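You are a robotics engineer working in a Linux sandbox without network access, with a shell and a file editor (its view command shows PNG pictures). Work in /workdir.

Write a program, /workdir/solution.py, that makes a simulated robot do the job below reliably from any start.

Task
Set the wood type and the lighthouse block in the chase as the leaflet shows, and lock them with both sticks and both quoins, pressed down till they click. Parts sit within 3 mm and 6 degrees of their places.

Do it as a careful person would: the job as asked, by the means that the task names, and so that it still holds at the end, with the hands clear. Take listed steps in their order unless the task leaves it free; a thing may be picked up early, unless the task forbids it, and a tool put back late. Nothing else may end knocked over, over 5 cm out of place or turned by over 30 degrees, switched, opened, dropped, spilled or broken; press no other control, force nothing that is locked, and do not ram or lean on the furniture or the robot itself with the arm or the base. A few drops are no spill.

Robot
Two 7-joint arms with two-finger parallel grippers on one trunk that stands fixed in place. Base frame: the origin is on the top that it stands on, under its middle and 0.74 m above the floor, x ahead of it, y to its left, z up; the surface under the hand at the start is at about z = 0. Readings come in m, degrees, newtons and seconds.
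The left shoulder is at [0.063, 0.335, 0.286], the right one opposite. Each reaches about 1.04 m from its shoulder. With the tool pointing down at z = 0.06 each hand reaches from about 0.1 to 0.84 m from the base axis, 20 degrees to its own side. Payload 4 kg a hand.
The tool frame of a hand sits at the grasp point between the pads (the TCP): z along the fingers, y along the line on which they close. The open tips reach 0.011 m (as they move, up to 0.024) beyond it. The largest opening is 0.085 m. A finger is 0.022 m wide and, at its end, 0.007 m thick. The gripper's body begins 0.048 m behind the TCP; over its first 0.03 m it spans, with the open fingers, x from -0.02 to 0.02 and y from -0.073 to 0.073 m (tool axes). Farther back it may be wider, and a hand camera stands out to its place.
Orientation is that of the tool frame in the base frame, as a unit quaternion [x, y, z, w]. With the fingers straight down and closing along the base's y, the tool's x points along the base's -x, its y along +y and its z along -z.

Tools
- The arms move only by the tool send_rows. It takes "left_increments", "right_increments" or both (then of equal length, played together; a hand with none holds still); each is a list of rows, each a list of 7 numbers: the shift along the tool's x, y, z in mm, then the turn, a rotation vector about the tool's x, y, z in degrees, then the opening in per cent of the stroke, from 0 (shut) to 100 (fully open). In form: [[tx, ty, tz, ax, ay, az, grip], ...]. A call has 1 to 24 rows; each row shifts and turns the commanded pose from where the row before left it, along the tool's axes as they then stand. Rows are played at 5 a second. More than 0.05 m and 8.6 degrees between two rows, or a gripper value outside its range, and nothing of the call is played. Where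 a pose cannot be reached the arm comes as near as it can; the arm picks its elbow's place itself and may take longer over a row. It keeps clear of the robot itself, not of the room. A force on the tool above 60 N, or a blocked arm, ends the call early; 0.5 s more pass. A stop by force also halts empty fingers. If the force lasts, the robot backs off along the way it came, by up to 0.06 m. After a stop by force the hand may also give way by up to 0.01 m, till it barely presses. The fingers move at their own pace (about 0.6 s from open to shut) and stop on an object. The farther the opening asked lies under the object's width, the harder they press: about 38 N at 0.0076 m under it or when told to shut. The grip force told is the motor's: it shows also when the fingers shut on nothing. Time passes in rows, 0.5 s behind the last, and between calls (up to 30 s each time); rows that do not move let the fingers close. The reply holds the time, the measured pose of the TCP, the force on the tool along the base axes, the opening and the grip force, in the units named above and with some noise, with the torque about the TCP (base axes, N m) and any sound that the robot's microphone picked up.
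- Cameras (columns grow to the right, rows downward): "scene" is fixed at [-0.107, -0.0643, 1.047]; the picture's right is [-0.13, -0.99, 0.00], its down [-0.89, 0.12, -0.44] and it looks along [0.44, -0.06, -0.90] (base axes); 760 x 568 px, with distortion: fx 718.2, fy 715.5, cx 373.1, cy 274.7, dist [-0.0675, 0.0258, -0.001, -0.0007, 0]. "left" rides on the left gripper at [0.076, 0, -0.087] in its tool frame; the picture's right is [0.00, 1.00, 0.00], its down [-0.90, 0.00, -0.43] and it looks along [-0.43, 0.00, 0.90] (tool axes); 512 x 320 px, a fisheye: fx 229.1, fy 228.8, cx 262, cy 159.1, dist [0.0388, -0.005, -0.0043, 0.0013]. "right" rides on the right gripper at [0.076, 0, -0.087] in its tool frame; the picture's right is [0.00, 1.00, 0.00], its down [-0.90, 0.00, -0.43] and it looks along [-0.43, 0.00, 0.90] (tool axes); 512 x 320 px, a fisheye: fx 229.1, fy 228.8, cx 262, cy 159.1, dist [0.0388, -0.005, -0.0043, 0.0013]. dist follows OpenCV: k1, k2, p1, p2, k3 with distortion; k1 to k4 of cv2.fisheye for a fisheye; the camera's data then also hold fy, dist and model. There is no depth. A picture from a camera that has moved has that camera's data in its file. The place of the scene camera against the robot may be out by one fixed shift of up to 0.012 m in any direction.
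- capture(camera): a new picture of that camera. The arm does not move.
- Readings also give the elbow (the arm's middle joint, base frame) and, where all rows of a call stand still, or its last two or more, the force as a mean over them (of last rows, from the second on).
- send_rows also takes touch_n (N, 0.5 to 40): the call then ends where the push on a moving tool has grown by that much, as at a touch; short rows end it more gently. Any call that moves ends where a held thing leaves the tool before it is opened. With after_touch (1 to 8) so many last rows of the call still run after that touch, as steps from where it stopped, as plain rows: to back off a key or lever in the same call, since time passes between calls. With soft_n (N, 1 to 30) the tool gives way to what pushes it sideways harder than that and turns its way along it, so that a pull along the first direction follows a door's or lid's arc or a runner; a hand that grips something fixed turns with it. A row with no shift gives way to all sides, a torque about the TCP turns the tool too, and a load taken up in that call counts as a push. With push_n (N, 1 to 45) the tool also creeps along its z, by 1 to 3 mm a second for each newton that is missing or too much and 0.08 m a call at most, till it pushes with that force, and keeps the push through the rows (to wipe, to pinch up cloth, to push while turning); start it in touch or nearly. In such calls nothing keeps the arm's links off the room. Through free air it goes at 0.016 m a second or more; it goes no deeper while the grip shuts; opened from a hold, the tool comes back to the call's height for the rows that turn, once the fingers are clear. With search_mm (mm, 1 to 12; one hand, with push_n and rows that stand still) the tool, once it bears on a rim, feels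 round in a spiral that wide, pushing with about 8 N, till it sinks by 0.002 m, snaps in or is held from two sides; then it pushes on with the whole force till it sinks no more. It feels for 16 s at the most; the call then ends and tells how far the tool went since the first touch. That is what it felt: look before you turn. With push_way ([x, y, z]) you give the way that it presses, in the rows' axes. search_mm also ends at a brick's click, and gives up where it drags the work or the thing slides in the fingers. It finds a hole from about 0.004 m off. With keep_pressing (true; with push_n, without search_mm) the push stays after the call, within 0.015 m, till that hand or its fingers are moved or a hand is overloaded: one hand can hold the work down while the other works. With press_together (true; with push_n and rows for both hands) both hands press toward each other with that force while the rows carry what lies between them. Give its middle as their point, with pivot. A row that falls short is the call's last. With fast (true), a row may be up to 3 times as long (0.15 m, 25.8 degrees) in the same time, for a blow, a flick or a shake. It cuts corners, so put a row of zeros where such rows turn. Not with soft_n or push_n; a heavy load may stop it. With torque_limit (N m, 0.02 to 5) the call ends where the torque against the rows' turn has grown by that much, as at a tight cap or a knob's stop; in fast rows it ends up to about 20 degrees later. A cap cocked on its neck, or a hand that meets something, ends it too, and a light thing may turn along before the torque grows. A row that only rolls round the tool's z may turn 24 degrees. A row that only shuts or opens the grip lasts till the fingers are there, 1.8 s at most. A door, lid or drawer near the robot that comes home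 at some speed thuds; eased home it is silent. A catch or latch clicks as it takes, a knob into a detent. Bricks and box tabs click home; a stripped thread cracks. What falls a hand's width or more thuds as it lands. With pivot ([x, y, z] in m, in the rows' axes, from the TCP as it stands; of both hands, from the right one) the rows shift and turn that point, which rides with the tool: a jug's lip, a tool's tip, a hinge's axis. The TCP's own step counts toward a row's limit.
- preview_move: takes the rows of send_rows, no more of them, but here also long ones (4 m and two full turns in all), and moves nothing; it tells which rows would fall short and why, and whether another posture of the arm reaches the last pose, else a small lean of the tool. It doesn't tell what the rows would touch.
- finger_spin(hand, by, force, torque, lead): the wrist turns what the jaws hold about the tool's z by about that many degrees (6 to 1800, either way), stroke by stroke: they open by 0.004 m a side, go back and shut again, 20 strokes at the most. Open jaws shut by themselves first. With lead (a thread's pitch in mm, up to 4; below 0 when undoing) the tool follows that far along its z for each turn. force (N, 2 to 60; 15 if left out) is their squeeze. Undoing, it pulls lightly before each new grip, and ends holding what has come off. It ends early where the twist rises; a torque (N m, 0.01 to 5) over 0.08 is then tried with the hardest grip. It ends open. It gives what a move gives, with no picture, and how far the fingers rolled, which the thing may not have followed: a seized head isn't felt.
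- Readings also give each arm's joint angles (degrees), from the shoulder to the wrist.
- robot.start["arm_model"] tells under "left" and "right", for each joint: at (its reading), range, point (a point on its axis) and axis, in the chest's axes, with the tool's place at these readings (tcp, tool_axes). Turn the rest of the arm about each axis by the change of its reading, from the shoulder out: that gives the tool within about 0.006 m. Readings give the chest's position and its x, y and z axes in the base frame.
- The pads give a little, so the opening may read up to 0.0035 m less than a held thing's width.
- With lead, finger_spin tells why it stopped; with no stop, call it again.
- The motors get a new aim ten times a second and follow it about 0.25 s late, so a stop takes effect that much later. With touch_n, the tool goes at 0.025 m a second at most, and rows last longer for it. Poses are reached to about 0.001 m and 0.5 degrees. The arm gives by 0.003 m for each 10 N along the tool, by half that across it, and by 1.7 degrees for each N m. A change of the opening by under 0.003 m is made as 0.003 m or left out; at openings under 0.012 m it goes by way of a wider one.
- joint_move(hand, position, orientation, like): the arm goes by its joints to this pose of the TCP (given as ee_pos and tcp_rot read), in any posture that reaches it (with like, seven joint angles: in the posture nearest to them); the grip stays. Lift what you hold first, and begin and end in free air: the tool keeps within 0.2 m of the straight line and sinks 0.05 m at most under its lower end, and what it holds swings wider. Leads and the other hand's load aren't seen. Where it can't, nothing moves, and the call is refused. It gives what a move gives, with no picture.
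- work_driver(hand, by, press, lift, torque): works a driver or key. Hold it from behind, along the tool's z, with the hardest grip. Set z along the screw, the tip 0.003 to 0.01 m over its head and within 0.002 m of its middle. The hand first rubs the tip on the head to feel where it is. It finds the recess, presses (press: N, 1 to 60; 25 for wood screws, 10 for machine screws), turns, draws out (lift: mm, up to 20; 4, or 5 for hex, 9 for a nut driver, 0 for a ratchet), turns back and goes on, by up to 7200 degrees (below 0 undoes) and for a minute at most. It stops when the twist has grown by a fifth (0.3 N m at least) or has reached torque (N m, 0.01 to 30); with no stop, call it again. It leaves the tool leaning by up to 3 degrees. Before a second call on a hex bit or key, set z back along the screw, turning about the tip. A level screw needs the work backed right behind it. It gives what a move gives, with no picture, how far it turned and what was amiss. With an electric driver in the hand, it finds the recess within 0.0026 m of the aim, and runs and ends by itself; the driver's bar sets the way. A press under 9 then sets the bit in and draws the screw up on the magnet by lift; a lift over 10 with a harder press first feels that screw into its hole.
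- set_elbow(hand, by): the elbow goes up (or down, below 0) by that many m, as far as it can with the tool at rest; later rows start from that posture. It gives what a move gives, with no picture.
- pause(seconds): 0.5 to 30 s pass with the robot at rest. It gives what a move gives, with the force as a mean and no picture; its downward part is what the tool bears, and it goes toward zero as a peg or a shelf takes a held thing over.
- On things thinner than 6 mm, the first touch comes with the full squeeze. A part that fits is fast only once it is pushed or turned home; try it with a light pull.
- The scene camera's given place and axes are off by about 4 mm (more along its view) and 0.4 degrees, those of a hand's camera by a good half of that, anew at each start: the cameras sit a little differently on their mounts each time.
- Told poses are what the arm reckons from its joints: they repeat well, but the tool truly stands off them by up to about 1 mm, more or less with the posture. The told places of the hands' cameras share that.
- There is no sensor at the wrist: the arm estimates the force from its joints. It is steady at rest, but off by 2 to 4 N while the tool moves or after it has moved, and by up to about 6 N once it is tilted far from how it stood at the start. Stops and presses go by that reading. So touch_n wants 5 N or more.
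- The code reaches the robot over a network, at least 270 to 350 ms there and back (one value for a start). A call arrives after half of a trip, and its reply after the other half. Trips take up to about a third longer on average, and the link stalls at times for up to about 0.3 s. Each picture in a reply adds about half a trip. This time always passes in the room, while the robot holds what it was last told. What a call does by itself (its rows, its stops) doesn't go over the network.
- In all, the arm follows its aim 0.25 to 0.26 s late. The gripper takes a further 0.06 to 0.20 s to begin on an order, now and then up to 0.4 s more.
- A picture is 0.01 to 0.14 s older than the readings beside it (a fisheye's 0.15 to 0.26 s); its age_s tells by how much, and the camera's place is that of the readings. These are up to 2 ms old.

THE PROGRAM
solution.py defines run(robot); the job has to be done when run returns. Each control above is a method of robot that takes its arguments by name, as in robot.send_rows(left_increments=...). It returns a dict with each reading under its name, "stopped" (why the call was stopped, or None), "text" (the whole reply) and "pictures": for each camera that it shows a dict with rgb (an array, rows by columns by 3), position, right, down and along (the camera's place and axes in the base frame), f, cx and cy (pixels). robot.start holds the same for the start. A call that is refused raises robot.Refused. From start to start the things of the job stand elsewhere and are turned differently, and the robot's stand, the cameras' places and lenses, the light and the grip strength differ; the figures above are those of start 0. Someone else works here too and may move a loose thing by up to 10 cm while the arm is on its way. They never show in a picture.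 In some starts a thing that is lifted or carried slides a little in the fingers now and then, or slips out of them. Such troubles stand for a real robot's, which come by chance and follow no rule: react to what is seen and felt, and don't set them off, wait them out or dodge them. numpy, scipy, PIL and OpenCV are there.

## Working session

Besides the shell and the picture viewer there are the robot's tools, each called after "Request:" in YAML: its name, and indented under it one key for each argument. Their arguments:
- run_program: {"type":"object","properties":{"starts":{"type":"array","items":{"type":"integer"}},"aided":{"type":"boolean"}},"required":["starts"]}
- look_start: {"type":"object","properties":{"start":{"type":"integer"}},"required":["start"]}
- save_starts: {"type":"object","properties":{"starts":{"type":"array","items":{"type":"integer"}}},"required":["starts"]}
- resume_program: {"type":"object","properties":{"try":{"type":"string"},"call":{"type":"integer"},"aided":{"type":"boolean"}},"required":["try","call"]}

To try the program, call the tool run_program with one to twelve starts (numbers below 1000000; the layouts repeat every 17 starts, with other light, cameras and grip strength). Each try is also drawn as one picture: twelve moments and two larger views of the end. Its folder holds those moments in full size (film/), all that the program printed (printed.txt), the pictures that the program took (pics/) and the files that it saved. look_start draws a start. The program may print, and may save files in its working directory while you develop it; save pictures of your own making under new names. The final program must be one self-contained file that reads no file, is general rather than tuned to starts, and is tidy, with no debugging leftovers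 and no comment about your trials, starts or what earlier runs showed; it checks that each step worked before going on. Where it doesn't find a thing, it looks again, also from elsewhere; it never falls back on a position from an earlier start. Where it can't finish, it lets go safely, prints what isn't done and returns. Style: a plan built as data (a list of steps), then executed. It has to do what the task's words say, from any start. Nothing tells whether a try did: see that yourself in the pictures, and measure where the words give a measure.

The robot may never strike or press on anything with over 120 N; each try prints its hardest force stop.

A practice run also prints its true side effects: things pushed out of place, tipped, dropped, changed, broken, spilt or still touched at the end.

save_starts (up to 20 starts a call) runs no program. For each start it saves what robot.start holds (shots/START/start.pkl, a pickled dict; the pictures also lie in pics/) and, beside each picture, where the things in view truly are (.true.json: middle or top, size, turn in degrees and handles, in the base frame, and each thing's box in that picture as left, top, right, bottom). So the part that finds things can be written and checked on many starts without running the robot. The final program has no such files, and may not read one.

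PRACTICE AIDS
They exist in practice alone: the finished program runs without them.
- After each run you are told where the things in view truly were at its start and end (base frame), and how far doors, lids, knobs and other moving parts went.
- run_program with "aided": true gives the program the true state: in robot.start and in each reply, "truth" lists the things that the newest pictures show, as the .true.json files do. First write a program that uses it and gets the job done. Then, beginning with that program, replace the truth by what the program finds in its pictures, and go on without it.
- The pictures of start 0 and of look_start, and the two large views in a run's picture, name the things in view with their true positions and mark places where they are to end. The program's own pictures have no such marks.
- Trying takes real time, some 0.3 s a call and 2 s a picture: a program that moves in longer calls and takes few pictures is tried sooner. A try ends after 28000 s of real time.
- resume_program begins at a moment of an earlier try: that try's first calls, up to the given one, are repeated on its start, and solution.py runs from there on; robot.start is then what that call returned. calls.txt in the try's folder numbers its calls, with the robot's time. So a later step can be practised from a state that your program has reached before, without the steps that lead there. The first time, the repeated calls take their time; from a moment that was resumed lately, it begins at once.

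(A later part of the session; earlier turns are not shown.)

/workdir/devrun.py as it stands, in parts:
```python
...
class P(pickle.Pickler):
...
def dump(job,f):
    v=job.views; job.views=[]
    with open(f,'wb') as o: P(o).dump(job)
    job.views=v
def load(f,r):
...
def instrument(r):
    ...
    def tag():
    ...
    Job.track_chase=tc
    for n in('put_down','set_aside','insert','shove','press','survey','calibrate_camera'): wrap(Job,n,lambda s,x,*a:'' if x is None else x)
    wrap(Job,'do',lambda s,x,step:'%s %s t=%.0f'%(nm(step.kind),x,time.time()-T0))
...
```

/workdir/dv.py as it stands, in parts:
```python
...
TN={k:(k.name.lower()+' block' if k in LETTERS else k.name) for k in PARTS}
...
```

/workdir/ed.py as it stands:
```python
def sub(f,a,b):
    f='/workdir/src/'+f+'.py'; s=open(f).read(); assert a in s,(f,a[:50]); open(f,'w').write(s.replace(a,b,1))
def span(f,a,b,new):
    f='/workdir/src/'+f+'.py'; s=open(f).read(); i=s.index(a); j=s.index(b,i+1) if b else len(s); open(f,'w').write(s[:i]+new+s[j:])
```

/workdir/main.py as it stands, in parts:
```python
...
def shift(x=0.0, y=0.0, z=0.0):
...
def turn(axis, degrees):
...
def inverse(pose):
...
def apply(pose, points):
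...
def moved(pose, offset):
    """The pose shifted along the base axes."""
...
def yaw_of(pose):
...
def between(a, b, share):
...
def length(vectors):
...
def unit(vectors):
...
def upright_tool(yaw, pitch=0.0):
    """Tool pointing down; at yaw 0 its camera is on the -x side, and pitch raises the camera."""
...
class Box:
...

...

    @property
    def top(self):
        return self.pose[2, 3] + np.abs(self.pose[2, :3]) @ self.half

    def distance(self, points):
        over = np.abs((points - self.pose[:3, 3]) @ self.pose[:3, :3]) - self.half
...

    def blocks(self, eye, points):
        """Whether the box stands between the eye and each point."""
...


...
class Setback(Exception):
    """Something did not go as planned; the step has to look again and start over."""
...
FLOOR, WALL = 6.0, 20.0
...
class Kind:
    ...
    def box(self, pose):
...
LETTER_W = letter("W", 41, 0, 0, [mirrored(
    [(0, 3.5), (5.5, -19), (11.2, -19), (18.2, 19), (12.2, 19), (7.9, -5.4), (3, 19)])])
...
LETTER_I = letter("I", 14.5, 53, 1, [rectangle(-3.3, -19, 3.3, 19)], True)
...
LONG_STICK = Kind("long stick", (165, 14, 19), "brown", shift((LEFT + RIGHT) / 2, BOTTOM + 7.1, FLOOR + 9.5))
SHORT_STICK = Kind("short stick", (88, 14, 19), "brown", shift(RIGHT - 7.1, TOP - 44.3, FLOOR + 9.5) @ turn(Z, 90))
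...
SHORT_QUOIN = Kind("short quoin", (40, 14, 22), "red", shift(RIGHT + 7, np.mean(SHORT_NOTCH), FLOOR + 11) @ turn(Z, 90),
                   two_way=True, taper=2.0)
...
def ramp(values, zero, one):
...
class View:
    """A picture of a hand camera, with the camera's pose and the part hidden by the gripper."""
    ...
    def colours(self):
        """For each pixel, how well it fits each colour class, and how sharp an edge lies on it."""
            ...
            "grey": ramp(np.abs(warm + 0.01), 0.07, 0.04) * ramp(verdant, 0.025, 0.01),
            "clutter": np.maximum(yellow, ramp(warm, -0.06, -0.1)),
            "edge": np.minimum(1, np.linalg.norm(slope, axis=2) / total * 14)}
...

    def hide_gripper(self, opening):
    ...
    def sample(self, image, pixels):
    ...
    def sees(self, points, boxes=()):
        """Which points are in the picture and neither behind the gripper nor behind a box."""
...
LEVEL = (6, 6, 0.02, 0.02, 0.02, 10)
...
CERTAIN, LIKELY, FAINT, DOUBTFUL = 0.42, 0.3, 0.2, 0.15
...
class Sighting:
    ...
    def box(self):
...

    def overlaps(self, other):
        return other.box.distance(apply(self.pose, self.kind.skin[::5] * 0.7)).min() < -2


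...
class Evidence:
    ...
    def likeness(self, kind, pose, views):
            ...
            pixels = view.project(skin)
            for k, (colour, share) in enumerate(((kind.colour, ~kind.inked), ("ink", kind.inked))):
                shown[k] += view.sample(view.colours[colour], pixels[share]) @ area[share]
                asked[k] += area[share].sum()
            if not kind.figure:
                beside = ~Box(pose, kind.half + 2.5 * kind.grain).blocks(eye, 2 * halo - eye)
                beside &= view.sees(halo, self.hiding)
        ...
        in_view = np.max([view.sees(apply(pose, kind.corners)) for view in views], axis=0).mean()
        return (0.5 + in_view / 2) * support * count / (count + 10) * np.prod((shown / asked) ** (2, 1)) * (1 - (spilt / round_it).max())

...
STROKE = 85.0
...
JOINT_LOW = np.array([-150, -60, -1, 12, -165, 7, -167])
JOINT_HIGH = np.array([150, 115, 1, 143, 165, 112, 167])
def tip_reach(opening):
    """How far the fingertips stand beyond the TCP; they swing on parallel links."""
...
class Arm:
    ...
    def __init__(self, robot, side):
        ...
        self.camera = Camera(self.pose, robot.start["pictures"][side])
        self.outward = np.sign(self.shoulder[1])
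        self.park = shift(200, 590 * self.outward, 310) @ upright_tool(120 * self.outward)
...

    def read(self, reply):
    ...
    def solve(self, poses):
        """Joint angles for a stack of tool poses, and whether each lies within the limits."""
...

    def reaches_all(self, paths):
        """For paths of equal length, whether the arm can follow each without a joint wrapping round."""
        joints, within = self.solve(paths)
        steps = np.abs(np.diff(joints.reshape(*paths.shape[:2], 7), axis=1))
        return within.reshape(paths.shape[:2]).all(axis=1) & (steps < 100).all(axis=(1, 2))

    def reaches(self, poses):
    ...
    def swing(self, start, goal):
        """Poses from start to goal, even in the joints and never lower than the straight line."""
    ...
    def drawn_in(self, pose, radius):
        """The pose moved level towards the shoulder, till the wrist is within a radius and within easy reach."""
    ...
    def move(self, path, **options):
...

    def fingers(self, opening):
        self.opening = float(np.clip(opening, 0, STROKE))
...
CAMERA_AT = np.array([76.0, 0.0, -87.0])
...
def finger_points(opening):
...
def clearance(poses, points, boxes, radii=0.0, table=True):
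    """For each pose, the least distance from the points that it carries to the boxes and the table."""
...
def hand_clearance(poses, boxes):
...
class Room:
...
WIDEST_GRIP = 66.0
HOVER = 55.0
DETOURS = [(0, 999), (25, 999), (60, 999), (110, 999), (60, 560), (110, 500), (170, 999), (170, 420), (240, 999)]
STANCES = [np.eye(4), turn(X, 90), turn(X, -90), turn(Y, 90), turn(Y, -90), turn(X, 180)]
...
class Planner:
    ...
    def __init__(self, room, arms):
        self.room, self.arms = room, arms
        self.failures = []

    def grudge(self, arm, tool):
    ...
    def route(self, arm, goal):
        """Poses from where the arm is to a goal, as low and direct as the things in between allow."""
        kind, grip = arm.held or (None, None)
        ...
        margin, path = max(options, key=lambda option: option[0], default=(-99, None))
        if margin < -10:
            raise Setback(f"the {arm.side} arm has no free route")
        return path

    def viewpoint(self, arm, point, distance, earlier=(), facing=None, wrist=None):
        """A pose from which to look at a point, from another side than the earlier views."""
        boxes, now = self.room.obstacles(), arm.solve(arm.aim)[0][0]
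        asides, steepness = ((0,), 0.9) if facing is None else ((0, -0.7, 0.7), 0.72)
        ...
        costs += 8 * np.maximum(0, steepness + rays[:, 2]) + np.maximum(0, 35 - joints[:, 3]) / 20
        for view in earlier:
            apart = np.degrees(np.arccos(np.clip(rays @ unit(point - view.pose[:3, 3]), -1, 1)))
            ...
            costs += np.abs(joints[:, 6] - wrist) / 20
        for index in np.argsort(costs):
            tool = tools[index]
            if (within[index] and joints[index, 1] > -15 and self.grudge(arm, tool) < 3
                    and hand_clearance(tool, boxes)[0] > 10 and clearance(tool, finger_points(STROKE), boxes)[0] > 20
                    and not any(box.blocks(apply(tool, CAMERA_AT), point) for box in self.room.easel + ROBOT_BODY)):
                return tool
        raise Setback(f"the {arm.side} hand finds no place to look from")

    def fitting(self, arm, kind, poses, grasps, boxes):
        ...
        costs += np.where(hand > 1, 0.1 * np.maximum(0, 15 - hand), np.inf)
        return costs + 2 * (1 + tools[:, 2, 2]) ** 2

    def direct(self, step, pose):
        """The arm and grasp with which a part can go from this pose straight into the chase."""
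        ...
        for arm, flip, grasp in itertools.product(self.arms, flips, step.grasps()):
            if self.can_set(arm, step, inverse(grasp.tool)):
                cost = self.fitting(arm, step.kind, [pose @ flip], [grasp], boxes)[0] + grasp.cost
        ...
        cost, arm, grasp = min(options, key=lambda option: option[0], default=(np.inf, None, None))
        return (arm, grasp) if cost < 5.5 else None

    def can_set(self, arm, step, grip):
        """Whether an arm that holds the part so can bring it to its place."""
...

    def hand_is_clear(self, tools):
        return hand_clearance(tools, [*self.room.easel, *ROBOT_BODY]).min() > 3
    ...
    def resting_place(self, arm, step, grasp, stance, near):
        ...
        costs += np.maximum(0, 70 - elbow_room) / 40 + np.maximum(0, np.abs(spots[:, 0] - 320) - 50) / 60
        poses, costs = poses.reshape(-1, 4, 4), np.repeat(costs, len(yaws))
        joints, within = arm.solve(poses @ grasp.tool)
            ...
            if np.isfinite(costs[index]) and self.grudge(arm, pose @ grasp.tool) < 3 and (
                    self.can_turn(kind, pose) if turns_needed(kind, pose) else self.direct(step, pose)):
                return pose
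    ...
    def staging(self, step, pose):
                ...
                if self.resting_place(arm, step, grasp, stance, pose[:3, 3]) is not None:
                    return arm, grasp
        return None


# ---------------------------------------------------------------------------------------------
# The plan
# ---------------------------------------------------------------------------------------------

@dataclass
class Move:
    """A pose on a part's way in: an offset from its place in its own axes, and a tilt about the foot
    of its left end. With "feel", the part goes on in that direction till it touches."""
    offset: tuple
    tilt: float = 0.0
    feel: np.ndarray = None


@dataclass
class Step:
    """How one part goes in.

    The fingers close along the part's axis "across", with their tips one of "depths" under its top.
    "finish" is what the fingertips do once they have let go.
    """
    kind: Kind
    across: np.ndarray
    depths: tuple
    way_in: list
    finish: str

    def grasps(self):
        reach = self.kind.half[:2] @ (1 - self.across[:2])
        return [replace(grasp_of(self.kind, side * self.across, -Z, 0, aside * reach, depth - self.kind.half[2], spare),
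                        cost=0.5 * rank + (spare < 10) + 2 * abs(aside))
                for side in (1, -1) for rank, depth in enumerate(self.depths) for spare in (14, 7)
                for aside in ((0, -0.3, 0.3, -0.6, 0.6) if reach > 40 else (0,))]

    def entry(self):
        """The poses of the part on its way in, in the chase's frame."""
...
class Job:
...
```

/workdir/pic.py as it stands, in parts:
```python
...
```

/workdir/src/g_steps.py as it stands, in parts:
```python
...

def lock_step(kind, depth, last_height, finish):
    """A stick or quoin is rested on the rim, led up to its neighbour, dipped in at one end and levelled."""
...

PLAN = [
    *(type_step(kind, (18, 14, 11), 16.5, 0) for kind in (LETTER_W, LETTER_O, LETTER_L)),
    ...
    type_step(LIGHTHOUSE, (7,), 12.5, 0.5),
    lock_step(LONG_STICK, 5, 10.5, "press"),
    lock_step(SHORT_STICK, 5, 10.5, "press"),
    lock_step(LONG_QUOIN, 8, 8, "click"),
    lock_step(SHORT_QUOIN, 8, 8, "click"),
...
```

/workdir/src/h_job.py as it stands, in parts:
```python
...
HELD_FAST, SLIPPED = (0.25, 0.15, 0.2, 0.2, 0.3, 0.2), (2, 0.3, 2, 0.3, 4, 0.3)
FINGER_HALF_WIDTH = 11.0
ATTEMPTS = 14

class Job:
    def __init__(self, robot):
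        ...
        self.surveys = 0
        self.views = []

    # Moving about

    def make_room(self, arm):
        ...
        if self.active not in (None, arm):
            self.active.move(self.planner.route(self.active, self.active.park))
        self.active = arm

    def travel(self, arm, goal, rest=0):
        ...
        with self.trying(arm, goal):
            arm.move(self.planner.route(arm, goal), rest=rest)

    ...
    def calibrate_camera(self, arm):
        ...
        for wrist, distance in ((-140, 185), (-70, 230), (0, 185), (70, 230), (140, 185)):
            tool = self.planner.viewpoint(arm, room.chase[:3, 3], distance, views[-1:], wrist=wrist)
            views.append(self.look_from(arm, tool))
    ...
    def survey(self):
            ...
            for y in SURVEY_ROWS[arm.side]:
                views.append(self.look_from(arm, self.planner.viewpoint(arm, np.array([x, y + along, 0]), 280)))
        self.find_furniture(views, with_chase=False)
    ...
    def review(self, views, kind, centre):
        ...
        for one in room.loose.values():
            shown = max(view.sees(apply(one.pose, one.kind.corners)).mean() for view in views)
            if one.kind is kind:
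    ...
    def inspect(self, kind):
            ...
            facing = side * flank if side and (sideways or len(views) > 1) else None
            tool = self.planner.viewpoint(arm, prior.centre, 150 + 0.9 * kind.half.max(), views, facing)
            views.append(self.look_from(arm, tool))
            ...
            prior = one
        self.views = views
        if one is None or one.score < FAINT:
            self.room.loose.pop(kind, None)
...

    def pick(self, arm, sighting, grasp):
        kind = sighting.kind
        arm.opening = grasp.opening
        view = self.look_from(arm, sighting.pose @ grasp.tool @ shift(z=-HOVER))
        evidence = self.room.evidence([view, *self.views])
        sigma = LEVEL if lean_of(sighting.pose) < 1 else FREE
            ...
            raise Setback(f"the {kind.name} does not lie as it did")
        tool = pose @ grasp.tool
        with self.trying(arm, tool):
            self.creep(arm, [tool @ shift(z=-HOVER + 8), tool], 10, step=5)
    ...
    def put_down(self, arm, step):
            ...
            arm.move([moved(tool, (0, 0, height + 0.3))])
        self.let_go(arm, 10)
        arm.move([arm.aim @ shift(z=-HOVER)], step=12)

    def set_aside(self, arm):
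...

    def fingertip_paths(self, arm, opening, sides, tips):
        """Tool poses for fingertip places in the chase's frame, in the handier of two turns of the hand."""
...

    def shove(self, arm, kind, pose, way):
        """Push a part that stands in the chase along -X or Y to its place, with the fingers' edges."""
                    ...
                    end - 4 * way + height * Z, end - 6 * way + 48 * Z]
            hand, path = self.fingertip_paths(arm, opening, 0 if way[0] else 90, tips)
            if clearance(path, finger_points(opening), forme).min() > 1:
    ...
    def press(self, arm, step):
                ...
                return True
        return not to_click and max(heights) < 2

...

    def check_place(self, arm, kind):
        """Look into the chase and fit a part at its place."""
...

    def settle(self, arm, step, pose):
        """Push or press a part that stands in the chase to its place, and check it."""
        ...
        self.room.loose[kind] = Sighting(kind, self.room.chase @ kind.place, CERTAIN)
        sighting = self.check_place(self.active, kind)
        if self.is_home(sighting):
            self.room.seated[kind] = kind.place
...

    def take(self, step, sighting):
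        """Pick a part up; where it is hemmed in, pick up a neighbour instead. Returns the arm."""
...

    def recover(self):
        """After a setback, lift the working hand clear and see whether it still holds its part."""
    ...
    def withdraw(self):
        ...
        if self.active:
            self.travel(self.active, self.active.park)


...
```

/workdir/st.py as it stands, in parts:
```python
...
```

View /workdir/v/a.png

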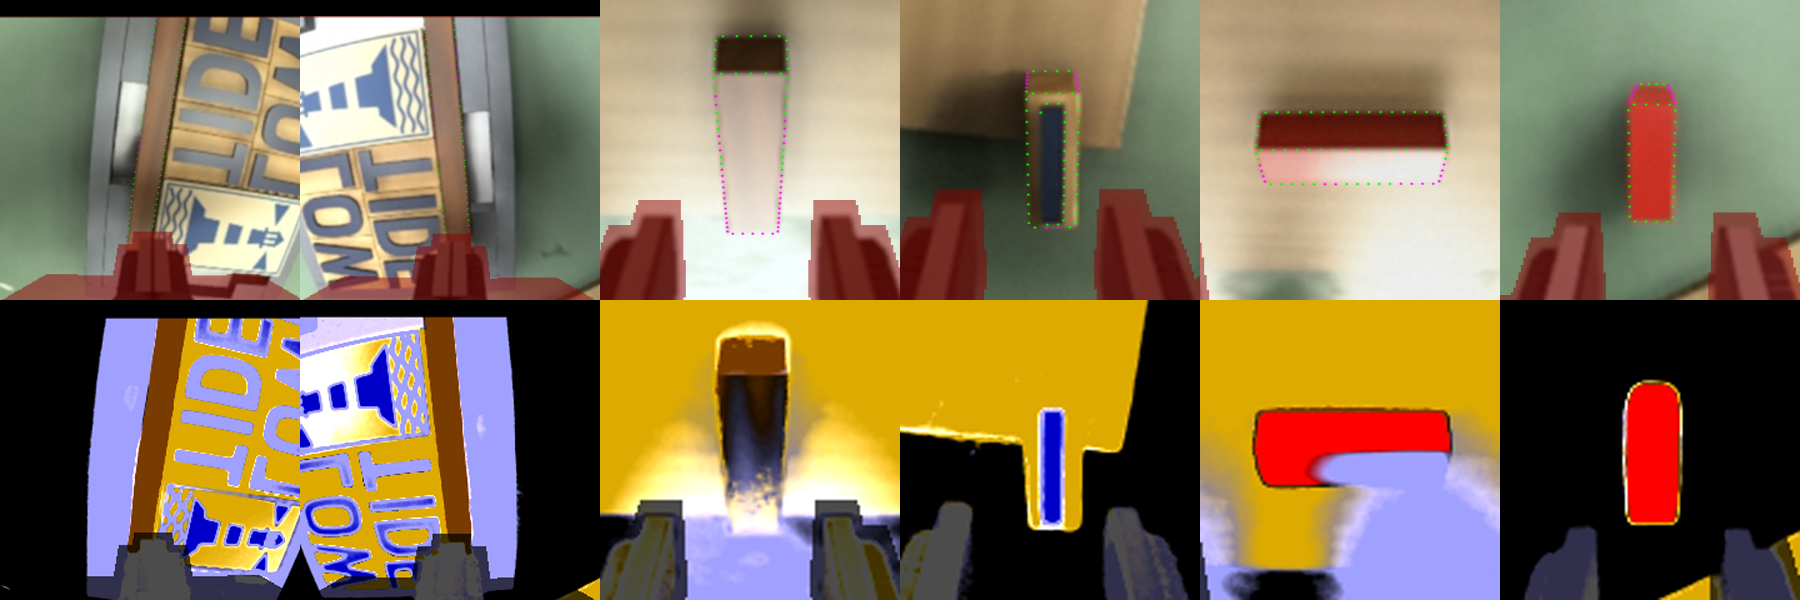

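```bash
cd /workdir && sed -n '/do W/,/do O/p' runs/015_start10/trace.txt | cut -c1-110 | head -14; sed -n '/do D/,/do I/p' runs/015_start10/trace.txt | cut -c1-110 | grep -v Setback | head -24;  sed -n '/do lq/,$p' runs/015_start10/trace.txt | cut -c1-110 | head -12; python lg.py 015_start10 79 86 b | cut -c1-150; python pic.py 015_start10 4 0.8 77 84 96 200
```

```text
51-76 do W True t=247
76-78 inspect O 0.73 [248. 243.  20.] lean 0 turns 0
78-85 pick SETBACK
Setback: something is in the way of the right hand.
86-93 inspect O 0.71 [223. 228.  20.] lean 0 turns 0
93-98 pick SETBACK
Setback: the letter O does not lie as it did.
99-104 inspect O 0.63 [223. 228.  20.] lean 0 turns 0
104-111 pick right w 29.9/30.0 tz -1.00
   grip 0.44 [ 0.1 -0.1 -0. ] [-0. -0. -0.]
   chase 0.76 [ 1.1 -0.6] yaw 0.44
  felt [ 0. -0. -1.] 3.0 0.0
  felt [-0. -1.  0.] 3.0 0.3
111-119 insert 
173-196 do D True t=545
196-198 inspect I 0.70 [207. 293.  20.] lean 0 turns 0
198-204 pick SETBACK
205-210 inspect I 0.71 [207. 293.  20.] lean 0 turns 0
210-214 pick SETBACK
215-219 inspect I 0.71 [207. 293.  20.] lean 0 turns 0
219-223 pick SETBACK
224-228 inspect I 0.70 [207. 293.  20.] lean 0 turns 0
228-232 pick SETBACK
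233-237 inspect I 0.71 [207. 293.  20.] lean 0 turns 0
237-241 pick SETBACK
242-246 inspect I 0.72 [207. 293.  20.] lean 0 turns 0
246-250 pick SETBACK
251-255 inspect I 0.71 [207. 293.  20.] lean 0 turns 0
255-259 pick SETBACK
260-264 inspect I 0.68 [207. 293.  20.] lean 0 turns 0
264-268 pick SETBACK
269-273 inspect I 0.71 [207. 293.  20.] lean 0 turns 0
273-277 pick SETBACK
278-282 inspect I 0.71 [207. 293.  20.] lean 0 turns 0
282-289 pick right w 14.4/14.5 tz -1.00
   grip 0.29 [ 0.  -0.1 -0. ] [-0. -0. -0.]
   chase 0.64 [ 1. -1.] yaw 0.26
  felt [ 0. -0. -1.] 3.0 0.0
416-461 do lq True t=1301
461-465 inspect sq 0.75 [ 373. -508.   17.] lean 0 turns 1
465-470 pick right w 40.0/40.0 tz -0.87
  felt [-0. -0. -1.] 3.0 0.0
470-476 put_down 
476-478 inspect sq 0.48 [ 370. -321.   20.] lean 0 turns 0
478-484 pick right w 14.0/14.0 tz -1.00
  felt [-0. -0. -1.] 3.0 0.1
484-489 put_down 
489-491 inspect sq 0.64 [310.  20.  11.] lean 0 turns 0
491-496 pick SETBACK
Setback: the short quoin does not lie as it did.
79 l 24 tip [299.0 481.4 240.0]  y-10 zx [0.0 0.0] w13.0 F [ 1.2 -0.5  0.5]  
80 l 11 tip [199.3 589.7 287.5]  y-60 zx [0.3 0.2] w13.0 F [0.3 1.0 0.8]  
81 r 0 tip [ 199.9 -589.8  299.3]  y60 zx [-0.3 -0.0] w85.3 F [ 1.0  0.9 -0.8] hand=right 
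82 r 24 tip [520.5 -82.3 175.6]  y79 zx [0.2 0.1] w43.9 F [ 0.6 -0.6 -0.5]  
83 r 15 tip [253.1 243.2  70.5]  y88 zx [ 0.2 -0.1] w43.9 F [-0.6 -0.7 -1.4]  
84 capture
85 r 12 tip [249.0 243.8  32.4]  y88 zx [ 0.1 -0.1] w43.9 F [ 1.3 -0.9  3.6] touch=10 stopped in row 11
86 r 9 tip [249.2 243.5  72.8]  y88 zx [ 0.2 -0.1] w43.9 F [-0.8 -0.2 -1.6]  
```

View /workdir/v/a.png

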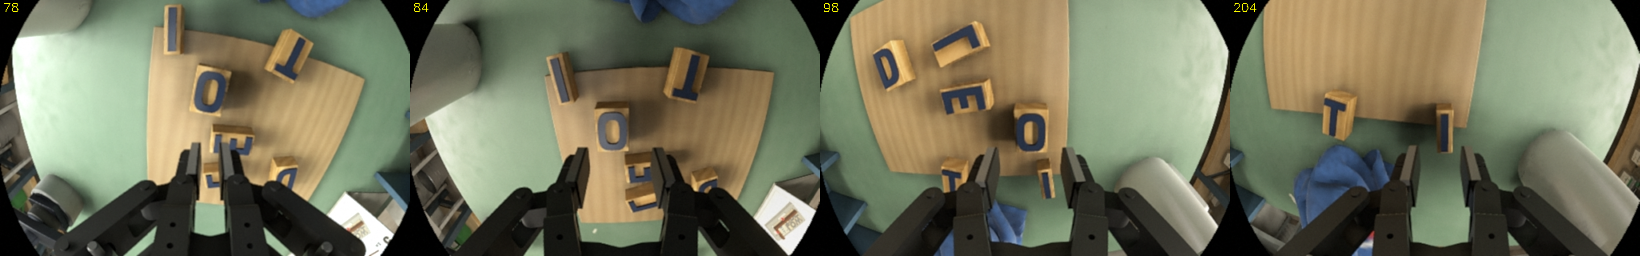

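```bash
cd /workdir && cat > t10.py <<'E'
from rv import *
np.set_printoptions(precision=2)
R=Run('015_start0'); job=R.job(520); step=STEP_OF[SHORT_QUOIN]; k=step.kind
r=R.L[534][2]; job.room.chase=r['tag']['chase']; name,grip=r['tag']['held']['right']; arm=job.arms[1]; pl=job.planner
print(job.room.chase[:3,3],yaw_of(job.room.chase)); print(grip)
for a in job.arms:
  for g in (grip@f for f in k.symmetries):
    tools=[job.room.chase@p@inverse(g) for p in step.entry()]
    J,w=a.solve([moved(tools[0],(0,0,25)),*tools])
    print(a.side,'%.3f'%g[2,2],pad_area(k,inverse(g),14),pl.can_set(a,step,g),w.all(),pl.hand_is_clear(tools),hand_clearance(tools,[*job.room.easel,*ROBOT_BODY]).min().round(),[job.tool_for(step,g,p) is not None for p in step.entry()].count(False),J[0].round())
pose=r['tag']['aim']['right']@grip; pose[2,3]=20
print(pl.direct(step,pose))
E
python t10.py
```

```text
[ 273.92 -115.09    0.03] -112.34552291441594
[[ 1.    0.    0.   -0.25]
 [ 0.   -1.    0.    0.  ]
 [ 0.   -0.   -1.   18.  ]
 [ 0.    0.    0.    1.  ]]
left -1.000 396.0 True True True 87.0 5 [ 70.  47.   0.  77.   0.  56. -48.]
left -1.000 396.0 True True True 84.0 5 [ 70.  47.   0.  76.  -0.  56. 133.]
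right -1.000 396.0 False False True 87.0 5 [ 33.  16.   0. 142.   1.  21. -56.]
right -1.000 396.0 False False True 84.0 5 [ 32.  16.   0. 142.  -1.  21. 126.]
(<main.Arm object at 0x7f112a361950>, Grasp(tool=array([[-1.  ,  0.  ,  0.  ,  0.  ],
       [ 0.  ,  1.  ,  0.  ,  0.  ],
       [ 0.  ,  0.  , -1.  , 27.28],
       [ 0.  ,  0.  ,  0.  ,  1.  ]]), width=np.float64(14.0), opening=np.float64(28.0), cost=0.0, margin=1.5))
```

```bash
cd /workdir && python lg.py 015_start16 135 139 b | cut -c1-170; python - <<'E'
from rv import *
R=Run('015_start16')
for i in (136,137,138): r=R.L[i][2]; print(i,R.L[i][0],r.get('right_joint angles'),r['text'][:260].replace('\n',' | ') if i==138 else '')
print(R.L[138][2]['tag']['aim']['right'][:3,3])
E
sed -n '/do D/,/do I/p' runs/015_start5/trace.txt | cut -c1-110 | grep -v Setback | head -14; python lg.py 015_start5 205 212 b | cut -c1-120;  python lg.py 015_start5 472 481 | cut -c1-170
```

```text
135 r 1 tip [155.5 350.3  16.5]  y124 zx [-14.8  23.4] w44.0 F [-1.0  0.3 -1.5]  
136 r 4 tip [156.0 350.8  61.3] part [155.2 352.1  60.6] y124 zx [-14.8  23.4] w44.0 F [-0.6  1.1 -1.6]  
137 r 24 tip [155.4 351.0  79.9] part [154.6 352.3  79.3] y124 zx [-15.1  23.6] w44.0 F [-1.4  0.0 -1.2]  
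138 r 11 tip [154.7 356.3  79.9] part [154.0 357.6  79.3] y120 zx [-15.3  25.9] w44.0 F [ 0.5 -1.6 -1.3]  
139 r 3 tip [154.5 356.3  79.8] part [153.7 357.6  79.3] y120 zx [-15.7  25.9] w44.0 F [-0.7 -1.2 -1.5]  
136 send_rows [55.9, 55.9, -30.6, 76.3, 4.4, 33.1, 50.8] 
137 send_rows [55.6, 54.4, -31.1, 75.8, 3.9, 35.0, 50.4] 
138 send_rows [54.7, 54.4, -31.7, 78.0, 2.3, 30.8, 48.7] t: 371.6 | left_ee_pos: [0.2001, 0.5899, 0.3103] | left_tcp_rot: [0.866, -0.499, -0.001, 0.001] | left_wrist_force: [0.9, -0.3, 0.0] | left_torque: [0.06, 0.11, -0.01] | left_grip_width: 0.0128 | left_finger_force: 0.1 | left_joint angles: [87.9, 1.8, 154.9, 107.6, -0.7, 74
[161.06 342.12  81.21]
187-209 do D True t=645
209-209 inspect SETBACK
210-210 inspect SETBACK
211-211 inspect SETBACK
212-212 inspect SETBACK
213-213 inspect SETBACK
214-219 inspect I 0.55 [125. 240.   7.] lean 0 turns 1
219-224 pick left w 44.1/44.0 tz -0.87
  felt [-0. -0. -1.] 3.0 0.0
224-229 put_down 
229-234 inspect I 0.59 [271. -20.   7.] lean 0 turns 1
234-239 pick SETBACK
240-244 inspect I 0.56 [271. -20.   7.] lean 0 turns 1
244-249 pick right w 44.1/44.0 tz -0.87
205 l 8 tip [ 241.6 -206.7    8.8]  y12 zx [-0.1 -0.2] w12.8 F [-0.5 -1.0 -0.4] touch=9 
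206 l 8 tip [ 222.0 -210.9    8.7]  y12 zx [ 0.1 -0.1] w12.8 F [ 3.3  0.1 -0.1] touch=17 
207 l 9 tip [ 227.7 -209.7   47.9]  y12 zx [-0.1 -0.2] w12.8 F [ 1.2 -0.9 -0.4]  
208 l 7 tip [ 161.1 -215.0   66.7]  y-0 zx [0.0 0.0] w12.8 F [-0.1 -1.3 -0.3]  
209 capture
210 l 5 tip [ 160.8 -215.2   76.4]  y-0 zx [0.0 0.0] w12.8 F [-0.5 -2.0  0.5]  
211 l 5 tip [ 160.8 -215.1   86.4]  y-0 zx [0.0 0.0] w12.8 F [-0.1 -1.6 -1.6]  
212 l 5 tip [ 160.7 -215.0   96.8]  y-0 zx [0.0 0.0] w12.8 F [-0.2 -0.5 -1.5]  
472 l 24 tip [ -7.4 -58.3  68.6] part [ 5.5 -5.9 49.1] y-180 zx [-0.1 -0.2] w13.9 F [-1.4 -0.7  0.9]  
473 l 1 tip [ -7.3 -58.4  68.6] part [ 5.5 -6.1 49.1] y-180 zx [-0.1 -0.2] w13.9 F [-1.5 -0.8  0.8]  
474 capture
475 l 3 tip [ -7.4 -59.0  46.5] part [ 5.4 -6.6 26.9] y-180 zx [-0.1 -0.2] w13.9 F [-1.1 -1.4 -0.0]  
476 l 6 tip [ -8.1 -59.2  33.7] part [ 4.8 -6.8 14.1] y-180 zx [-0.1 -0.3] w13.9 F [-2.1  0.1  7.4] touch=17 
477 l 6 tip [ -7.4 -50.6  35.8] part [ 5.5  1.7 16.1] y-180 zx [ 0.2 -0.1] w13.9 F [-0.3 -1.5 -0.6] touch=17 
478 l 2 tip [ -7.4 -50.3  36.7] part [ 5.5  2.0 17.0] y-180 zx [ 0.3 -0.8] w13.9 F [ 0.3 -7.3 -1.2] touch=17 
479 l 9 tip [-14.0 -51.6  34.8] part [-0.8 -1.7 15.1] y-180 zx [ 7.6 -0.4] w13.9 F [ 1.0 -6.2  0.8] touch=17 
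480 l 9 tip [-13.2 -51.4  33.2] part [-0.9 -1.4 13.5] y180 zx [ 0.4 -0.3] w13.9 F [-4.0 -0.8  8.2] touch=17 
481 l 3 tip [-13.2 -51.4  33.2] part [-0.9 -1.4 13.5] y180 zx [ 0.4 -0.3] w13.9 F [-3.9 -0.7  8.0]  
```

```bash
cd /workdir && python tr.py 015_start5 'long' 474 476 477 478 479 480 483; grep -n -A12 'pick.*w 14' runs/015_start5/trace.txt | sed -n '/46[0-9]-470/,$p' | cut -c1-100 | head -24; cat > t11.py <<'E'
from rv import *
R=Run('015_start5'); job=R.job(209); arm=job.arms[0]; pl=job.planner; k=LETTER_I
print(arm.joints,arm.solve(arm.aim))
prior=job.room.loose[k]; print(prior.centre,prior.pose[:3,2])
goal=pl.viewpoint(arm,prior.centre,170,[],prior.pose[:3,2]); print(goal[:3,3],goal[:3,2],arm.solve(goal))
boxes=job.room.obstacles()
for rise,radius in DETOURS:
    floor=min(arm.aim[2,3],goal[2,3])+rise
    start,end=(moved(p,(0,0,max(0,floor-p[2,3]))) for p in (arm.aim,goal))
    if rise: start,end=arm.drawn_in(start,radius),arm.drawn_in(end,radius)
    path=[start,*arm.swing(start,end),goal]; J,w=arm.solve(path)
    dense=[between(a,b,s) for a,b in zip([arm.aim,*path],path) for s in (0,.33,.67,1)]
    hc=hand_clearance(dense,boxes); print(rise,radius,arm.reaches(path[1:]),(~w).sum(),J[~w][:1].round(),hc.min().round(),dense[hc.argmin()][:3,3].round())
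E
python t11.py
```

```text
474 long stick [ 0.2 -0.4  0.5] y0 t0 h6-25 | long quoin [ 6.0 -6.5 49.0] y0 t1 h55-77
476 long stick [-1.0 -0.9  0.6] y0 t0 h6-25 | long quoin [ 4.8 -7.0 14.0] y0 t1 h20-42
477 long stick [-0.8  0.1  0.6] y0 t0 h6-25 | long quoin [ 5.4  1.0 16.0] y0 t1 h22-45
478 long stick [-0.8  0.1  0.6] y0 t3 h6-26 | long quoin [ 5.6  2.0 17.0] y0 t1 h23-45
479 long stick [-1.8  0.3  0.6] y0 t0 h6-25 | long quoin [-0.8  0.3 15.0] y0 t8 h17-47
480 long stick [-0.8  0.1  0.6] y0 t0 h6-25 | long quoin [ 0.3  1.1 14.0] y0 t1 h19-42
483 long stick [-0.8  0.1  0.6] y0 t0 h6-25 | long quoin [ 6.4 -4.3 49.0] y0 t1 h55-77
[ 67.7  47.4 -21.4  79.7  18.8  56.4 -93.1] (array([[ 79.49,  45.15,   0.  ,  80.3 ,  -0.  ,  54.55, -79.37]]), array([ True]))
[125.   239.04   7.25] [-0.96  0.28  0.  ]
[-52.27 244.73 162.3 ] [ 0.04  0.25 -0.97] (array([[127.56,   1.4 ,   0.  , 139.87,  -8.69,  52.41, -21.43]]), array([ True]))
0 999 True 0 [] -100.0 [-64.  51. 158.]
25 999 True 0 [] -99.0 [-64.  51. 164.]
60 999 True 0 [] -100.0 [-65.  51. 173.]
110 999 True 0 [] -98.0 [-64.  52. 221.]
60 560 True 0 [] -100.0 [-65.  51. 173.]
110 500 True 0 [] -95.0 [-41.  38. 216.]
170 999 True 0 [] -96.0 [-63.  54. 288.]
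170 420 True 0 [] -72.0 [-17.  55. 270.]
240 999 True 0 [] -95.0 [-62.  55. 363.]
```

```bash
cd /workdir && cat > e1.py <<'E'
from ed import *
# glare
sub('c_view','''            "clutter":''','''            "washed out": ramp(blue, 135, 170),
            "clutter":''')
span('c_w_find','''            for k, (colour, share) in enumerate''','''            if not kind.figure:
                beside''','''            excused = 0.85 * view.sample(view.colours["washed out"], pixels) * (not kind.figure)
            for k, (colour, share) in enumerate(((kind.colour, ~kind.inked), ("ink", kind.inked))):
                fits = view.sample(view.colours[colour], pixels[share])
                shown[k] += fits @ area[share]
                asked[k] += (1 - excused[share] * (1 - fits)) @ area[share]
''')
sub('c_w_find','''        return (0.5 + in_view / 2) * support * count / (count + 10) * np.prod((shown / asked) ** (2, 1)) * (1 - (spilt / round_it).max())''','''        colour = np.prod((shown / asked) ** (2, 1)) * (1 - (spilt / round_it).max())
        return (0.5 + in_view / 2) * support * count / (count + 10) * colour''')
# arm: lens, slack
sub('d_arm','''        self.outward =''','''        self.lens = View(robot.start["pictures"][side], self.camera)
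        self.outward =''')
sub('d_arm','''    def reaches_all(self, paths):
        """For paths of equal length, whether the arm can follow each without a joint wrapping round."""
        joints, within = self.solve(paths)
''','''    def leeway(self, poses):
        """For each tool pose, the degrees that are left to the joint nearest to its limit."""
        joints = np.delete(self.solve(poses)[0], 2, axis=1)
        return np.minimum(joints - np.delete(JOINT_LOW, 2), np.delete(JOINT_HIGH, 2) - joints).min(axis=1)

    def reaches_all(self, paths):
        """For paths of equal length, whether the arm can follow each without a joint wrapping round."""
        joints, within = self.solve(paths)
''')
sub('d_arm','''    def fingers(self, opening):''','''    def shown(self, tools, points):
        """For each tool pose, the share of the points that the camera would show from there."""
        self.lens.hide_gripper(self.opening)
        local = (points - tools[:, None, :3, 3]) @ tools[:, :3, :3]
        return self.lens.sees(apply(self.lens.tool, local)).mean(axis=1)

    def fingers(self, opening):''')
# planner
sub('f_plan','''        if margin < -10:
            raise Setback(f"the {arm.side} arm has no free route")
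        return path''','''        return path if margin > -10 else None''')
sub('f_plan','''"""Poses from where the arm is to a goal, as low and direct as the things in between allow."""''','''"""Poses from where the arm is to a goal, as low and direct as the things in between allow, or None."""''')
sub('f_plan','''    def viewpoint(self, arm, point, distance, earlier=(), facing=None, wrist=None):
        """A pose from which to look at a point, from another side than the earlier views."""
''','''    def viewpoint(self, arm, outline, distance, earlier=(), facing=None, wrist=None):
        """A pose from which to see some points, from another side than the earlier views."""
        point = outline.mean(axis=0)
''')
sub('f_plan','''        for view in earlier:''','''        costs += 5 * (1 - arm.shown(tools, outline))
        for view in earlier:''')
sub('f_plan','''        for index in np.argsort(costs):
            tool = tools[index]
            if (within[index] and joints[index, 1] > -15 and self.grudge(arm, tool) < 3
                    and hand_clearance(tool, boxes)[0] > 10 and clearance(tool, finger_points(STROKE), boxes)[0] > 20
                    and not any(box.blocks(apply(tool, CAMERA_AT), point) for box in self.room.easel + ROBOT_BODY)):
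                return tool
''','''        order = [index for index in np.argsort(costs) if within[index] and joints[index, 1] > -15]
        free = (tool for tool in tools[order]
                if tool[0, 3] > 40 and self.grudge(arm, tool) < 3 and hand_clearance(tool, boxes)[0] > 10
                and clearance(tool, finger_points(STROKE), boxes)[0] > 20
                and not any(box.blocks(apply(tool, CAMERA_AT), point) for box in self.room.easel + ROBOT_BODY))
        for tool in itertools.islice(free, 25):
            if self.route(arm, tool):
                return tool
''')
sub('f_plan','''        return costs + 2 * (1 + tools[:, 2, 2]) ** 2

    def direct(self, step, pose):''','''        return costs + 2 * (1 + tools[:, 2, 2]) ** 2 + 1.2 * ramp(arm.leeway(tools), 14, 0)

    def direct(self, step, pose, most=6.0):''')
sub('f_plan','if self.can_set(arm, step, inverse(grasp.tool)):','if self.can_set(arm, step, inverse(grasp.tool), 2.0):')
sub('f_plan','return (arm, grasp) if cost < 5.5 else None','return (arm, grasp) if cost < most else None')
span('f_plan','''    def can_set(''','''    def hand_is_clear''','''    def can_set(self, arm, step, grip, leeway=0.0):
        """Whether an arm that holds the part so can bring it to its place."""
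        tools = [self.room.chase @ pose @ inverse(grip) for pose in step.entry()]
        tools.insert(0, moved(tools[0], (0, 0, 25)))
        return arm.reaches(tools) and arm.leeway(tools).min() >= leeway and self.hand_is_clear(tools)

''')
sub('f_plan','''        self.failures = []
''','''        self.failures, self.rests = [], []
''')
sub('f_plan','''        poses, costs = poses.reshape(-1, 4, 4)''','''        costs += sum(1.5 * (length(spots - one.centre) < 60) for one in self.rests if one.kind is kind)
        poses, costs = poses.reshape(-1, 4, 4)''')
sub('f_plan','else self.direct(step, pose)):','else self.direct(step, pose, 4.5)):')
sub('f_plan','''                    return arm, grasp
        return None''','''                    return arm, grasp
        return None

    def hold(self, step, pose):
        """The arm and grasp with which to pick a part up, or None."""
        return self.direct(step, pose) or self.staging(step, pose)

    def fingertip_path(self, arm, base, opening, sides, tips):
        """An arm, by choice the given one, and its tool poses for fingertip places in a frame, or None."""
        paths = [[base @ shift(*tip) @ upright_tool(yaw) @ shift(z=-tip_reach(opening)) for tip in tips]
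                 for yaw in (sides, sides + 180)]
        for hand in sorted(self.arms, key=lambda other: other is not arm):
            now = hand.solve(hand.aim)[0][0, 6]
            for path in sorted(paths, key=lambda path: self.grudge(hand, path[0])
                               + abs(hand.solve(path[0])[0][0, 6] - now) / 400):
                if hand.reaches(path) and self.hand_is_clear(path):
                    return hand, path
        return None

    def nudging(self, arm, step, pose):
        """An arm and its path to push a hemmed-in part to where a hand can take it, or None."""
        kind, boxes = step.kind, self.room.obstacles(step.kind)
        foot = pose[2, 3] - kind.height(pose) / 2
        for distance, axis, side, height in itertools.product(
                (30, 60, 100), np.argsort(np.abs(pose[2, :3]))[:2], (1, -1), (3, 11)):
            way = side * unit(pose[:3, axis] * (1, 1, 0))
            base = shift(*pose[:2, 3], foot) @ turn(Z, np.degrees(np.arctan2(way[1], way[0])))
            back = (apply(pose, kind.corners) @ way).min() - pose[:3, 3] @ way - FINGER_HALF_WIDTH
            push = self.fingertip_path(arm, base, 0, 0, [
                (back - 4, 0, 60), (back - 4, 0, height), (back + distance, 0, height),
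                (back + distance - 4, 0, height), (back + distance - 4, 0, 60)])
            swept = [moved(pose, far * way + 2.5 * Z) for far in np.arange(10, distance + 1, 10)]
            if push and self.grudge(push[0], push[1][0]) < 3 and clearance(swept, kind.edges.points, boxes).min() > 0:
                dense = [between(a, b, share) for a, b in zip(push[1], push[1][1:]) for share in (0, 0.25, 0.5, 0.75)]
                if (clearance(dense, finger_points(0), boxes).min() > 1 and hand_clearance(dense, boxes).min() > 3
                        and self.hold(step, moved(pose, distance * way))):
                    return push
        return None''')
sub('f_plan','HOVER = 55.0','HOVER = 55.0\nFINGER_HALF_WIDTH = 11.0')
sub('h_job','FINGER_HALF_WIDTH = 11.0\n','')
# steps
span('g_steps','def lock_step(','PLAN = [','''def lock_step(kind, depth, meets, leans, last_height, finish):
    """A stick or quoin is rested on the rim, led up till it meets its neighbour, dipped in at one end
    and levelled, while it leans on the neighbour and on the wall at that end."""
    rim, tilt = WALL - FLOOR, np.degrees(7 / kind.size[0])
    return Step(kind, Y, (depth,), [
        Move((5, -6, 27)), Move((5, -6, rim), feel=-Z), Move((5, -6, rim + 1.8)),
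        Move((5, meets, rim + 1.8), feel=Y), Move((5, leans, rim + 1.8)), Move((5, leans, rim - 4), tilt),
        Move((0, leans, rim - 4), tilt, feel=-X), Move((-2, leans, rim - 4), tilt), Move((-2, leans, rim - 4)),
        Move((-0.7, 0.3, last_height))], finish)


''')
s=open('/workdir/src/g_steps.py').read().replace('STICK, 5, 10.5','STICK, 5, 0, 1, 10.5').replace('QUOIN, 8, 8,','QUOIN, 8, 1.7, 0.5, 8,'); open('/workdir/src/g_steps.py','w').write(s)
# job
sub('h_job','''        self.views = []

''','''        self.doubted = None

''')
sub('h_job','''            self.active.move(self.planner.route(self.active, self.active.park))
''','''            self.travel(self.active, self.active.park)
''')
sub('h_job','''            arm.move(self.planner.route(arm, goal), rest=rest)''','''            path = self.planner.route(arm, goal)
            if path is None:
                raise Setback(f"the {arm.side} arm has no free route")
            arm.move(path, rest=rest)''')
sub('h_job','self.planner.viewpoint(arm, room.chase[:3, 3], distance','self.planner.viewpoint(arm, room.chase[None, :3, 3], distance')
sub('h_job','np.array([x, y + along, 0]), 280','np.array([(x, y + along, 0)]), 280')
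sub('h_job','self.planner.viewpoint(arm, prior.centre, 150','self.planner.viewpoint(arm, prior.outline, 150')
sub('h_job','        self.views = views\n','')
sub('h_job','shown = max(view.sees(apply(one.pose, one.kind.corners)).mean()','shown = max(view.sees(one.outline).mean()')
sub('c_w_find','''    def overlaps(self''','''    @property
    def outline(self):
        return apply(self.pose, 1.1 * self.kind.corners)

    def overlaps(self''')
span('h_job','''        evidence = self.room.evidence([view, *self.views])''','''        tool = pose @ grasp.tool
        with self''','''        seen = self.room.evidence([view]).sight(kind, sighting.pose, LEVEL, (6, 4, 2, 2))
        if seen.score > min(0.5 * sighting.score, LIKELY):
            pose = seen.pose
        elif self.doubted and self.doubted.kind is kind and length(self.doubted.centre - sighting.centre) < 3:
            pose = sighting.pose
        else:
            self.doubted = sighting
            raise Setback(f"the {kind.name} does not seem to lie as it did")
''')
sub('h_job','''    def pick(self, arm, sighting, grasp):
''','''    def pick(self, arm, sighting, grasp):
        """Look once more from above the part, then take it. Where that picture is poor and a second
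        inspection has found the part unmoved, the inspection counts."""
''')
sub('h_job','''        self.let_go(arm, 10)
''','''        self.let_go(arm, 10)
        self.planner.rests.append(self.room.loose[kind])
''')
span('h_job','''    def fingertip_paths(''','''    def shove(''','''    def into_chase(self, arm, opening, sides, tips):
        found = self.planner.fingertip_path(arm, self.room.chase, opening, sides, tips)
        if found is None:
            raise Setback("no hand reaches into the chase there")
        return found

''')
s=open('/workdir/src/h_job.py').read().replace('self.fingertip_paths(','self.into_chase('); open('/workdir/src/h_job.py','w').write(s)
sub('h_job','max(heights) < 2','np.abs(heights).max() < 2.2')
span('h_job','''    def check_place(''','''    def settle(''','''    def is_home(self, arm, kind):
        """Look into the chase, from up to three sides, and see whether a part stands at its place."""
        room, views = self.room, []
        for _ in range(3):
            place = Sighting(kind, room.chase @ kind.place)
            views.append(self.look_from(arm, self.planner.viewpoint(arm, place.outline, 165, views)))
            self.track_chase(views, [Box(place.pose, kind.half + 2)])
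            for some in (views[-1:], views):
                seen = room.evidence(some, kind).sight(kind, room.chase @ kind.place, LEVEL)
                offset, angle = self.misplacement(kind, seen.pose)
                print("  home?", kind.name, np.round(offset, 1), round(angle, 1), round(seen.score, 2))
                if seen.score > LIKELY and (np.abs(offset) < (1.7, 2.3, 2)).all() and angle < 3:
                    return True
        return False

''')
sub('h_job','''        sighting = self.check_place(self.active, kind)
        if self.is_home(sighting):''','''        if self.is_home(self.active, kind):''')
span('h_job','''    def take(self''','''    def recover(''','''    def set_free(self, step, sighting):
        """Push a hemmed-in part into the open, or else take a neighbour away."""
        push = self.planner.nudging(self.active, step, sighting.pose)
        if push:
            arm, path = push
            arm.opening = 0
            self.travel(arm, path[0], rest=2)
            with self.trying(arm, path[0]):
                self.creep(arm, path[1:3], 9, step=5)
            arm.move(path[3:], step=(4, 15))
            sighting.pose = moved(sighting.pose, path[3][:3, 3] - path[1][:3, 3])
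            return
        for kind in self.room.neighbours(sighting):
            neighbour = kind in self.room.loose and self.inspect(kind)
            hold = neighbour and self.planner.staging(STEP_OF[kind], neighbour.pose)
            if hold:
                return self.pick(hold[0], neighbour, hold[1])
        raise Setback(f"no hand can get at the {step.kind.name}")

    def advance(self, step):
        """Do the next thing that brings a part nearer to being set."""
        arm = next((arm for arm in self.arms if arm.held), None)
        if arm is None:
            sighting = self.locate(step.kind)
            if self.nearly_home(step, sighting.pose):
                return self.settle(self.active, step, sighting.pose)
            hold = self.planner.hold(step, sighting.pose)
            if hold is None:
                return self.set_free(step, sighting)
            arm, grasp = hold
            self.pick(arm, sighting, grasp)
        if arm.held[0] is step.kind and self.can_insert(arm, step):
            self.insert(arm, step)
            self.settle(arm, step, self.room.loose[step.kind].pose)
        else:
            self.put_down(arm, STEP_OF[arm.held[0]])

''')
sub('h_job','ATTEMPTS = 14','ATTEMPTS = 18')
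E
python e1.py && python build.py && sed -i 's/    v=job.views; job.views=\[\]//; s/    job.views=v//' devrun.py && sed -i "s/'survey','calibrate_camera')/'survey','calibrate_camera','set_free')/" devrun.py && cat > t12.py <<'E'
from rv import *
import time
R=Run('015_start12'); job=R.job(340); pl=job.planner; pl.rests=[]; k=SHORT_STICK; step=STEP_OF[k]
for a in job.arms: a.lens=View(R.L[0][2]['pictures'][a.side],a.camera)
vs=R.views(337,339); job.room.chase=vs[0].tag['chase']; q=vs[0].truth[TN[k]]; ev=job.room.evidence(vs)
s=max((ev.sight(k,p,LEVEL) for p in true_poses(k,q)),key=lambda s:s.score); job.room.loose[k]=s; print(s.score,s.centre)
t=time.time(); print(pl.hold(step,s.pose),time.time()-t); a,p=pl.nudging(job.active,step,s.pose); print(a.side,[x[:3,3] for x in p],time.time()-t)
for kk in (LONG_STICK,LETTER_W,SHORT_QUOIN):
  t=time.time(); o=Sighting(kk,job.room.chase@kk.place).outline; v=pl.viewpoint(job.active,o,165); print(v[:3,3],job.active.shown(v[None],o),time.time()-t)
E
python t12.py; python t9.py 015_start15:325:ss 015_start10:422:lq
```

```text
0.613048889060233 [388.09 -75.33   7.  ]
None 1.2009530067443848
left [array([ 384.29, -134.21,   84.03]), array([ 384.29, -134.21,   27.03]), array([ 386.48, -100.28,   27.03]), array([ 386.22, -104.27,   27.03]), array([ 386.22, -104.27,   84.03])] 4.861129283905029
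[281.27 -99.23  76.74] [1.] 0.036836862564086914
[233.6  -79.16  90.63] [1.] 0.036452293395996094
[ 385.04 -103.28   90.17] [1.] 0.034635066986083984
015_start15:325:ss 326 0.13 0.13 [0.54 1.   1.   0.52] off [-0.75  0.27  0.  ] gain [1.   1.   1.01]
015_start10:422:lq 423 0.61 0.61 [0.93 1.   1.   0.8 ] off [-0.72  1.73 -0.  ] gain [0.97 1.   1.07]
```

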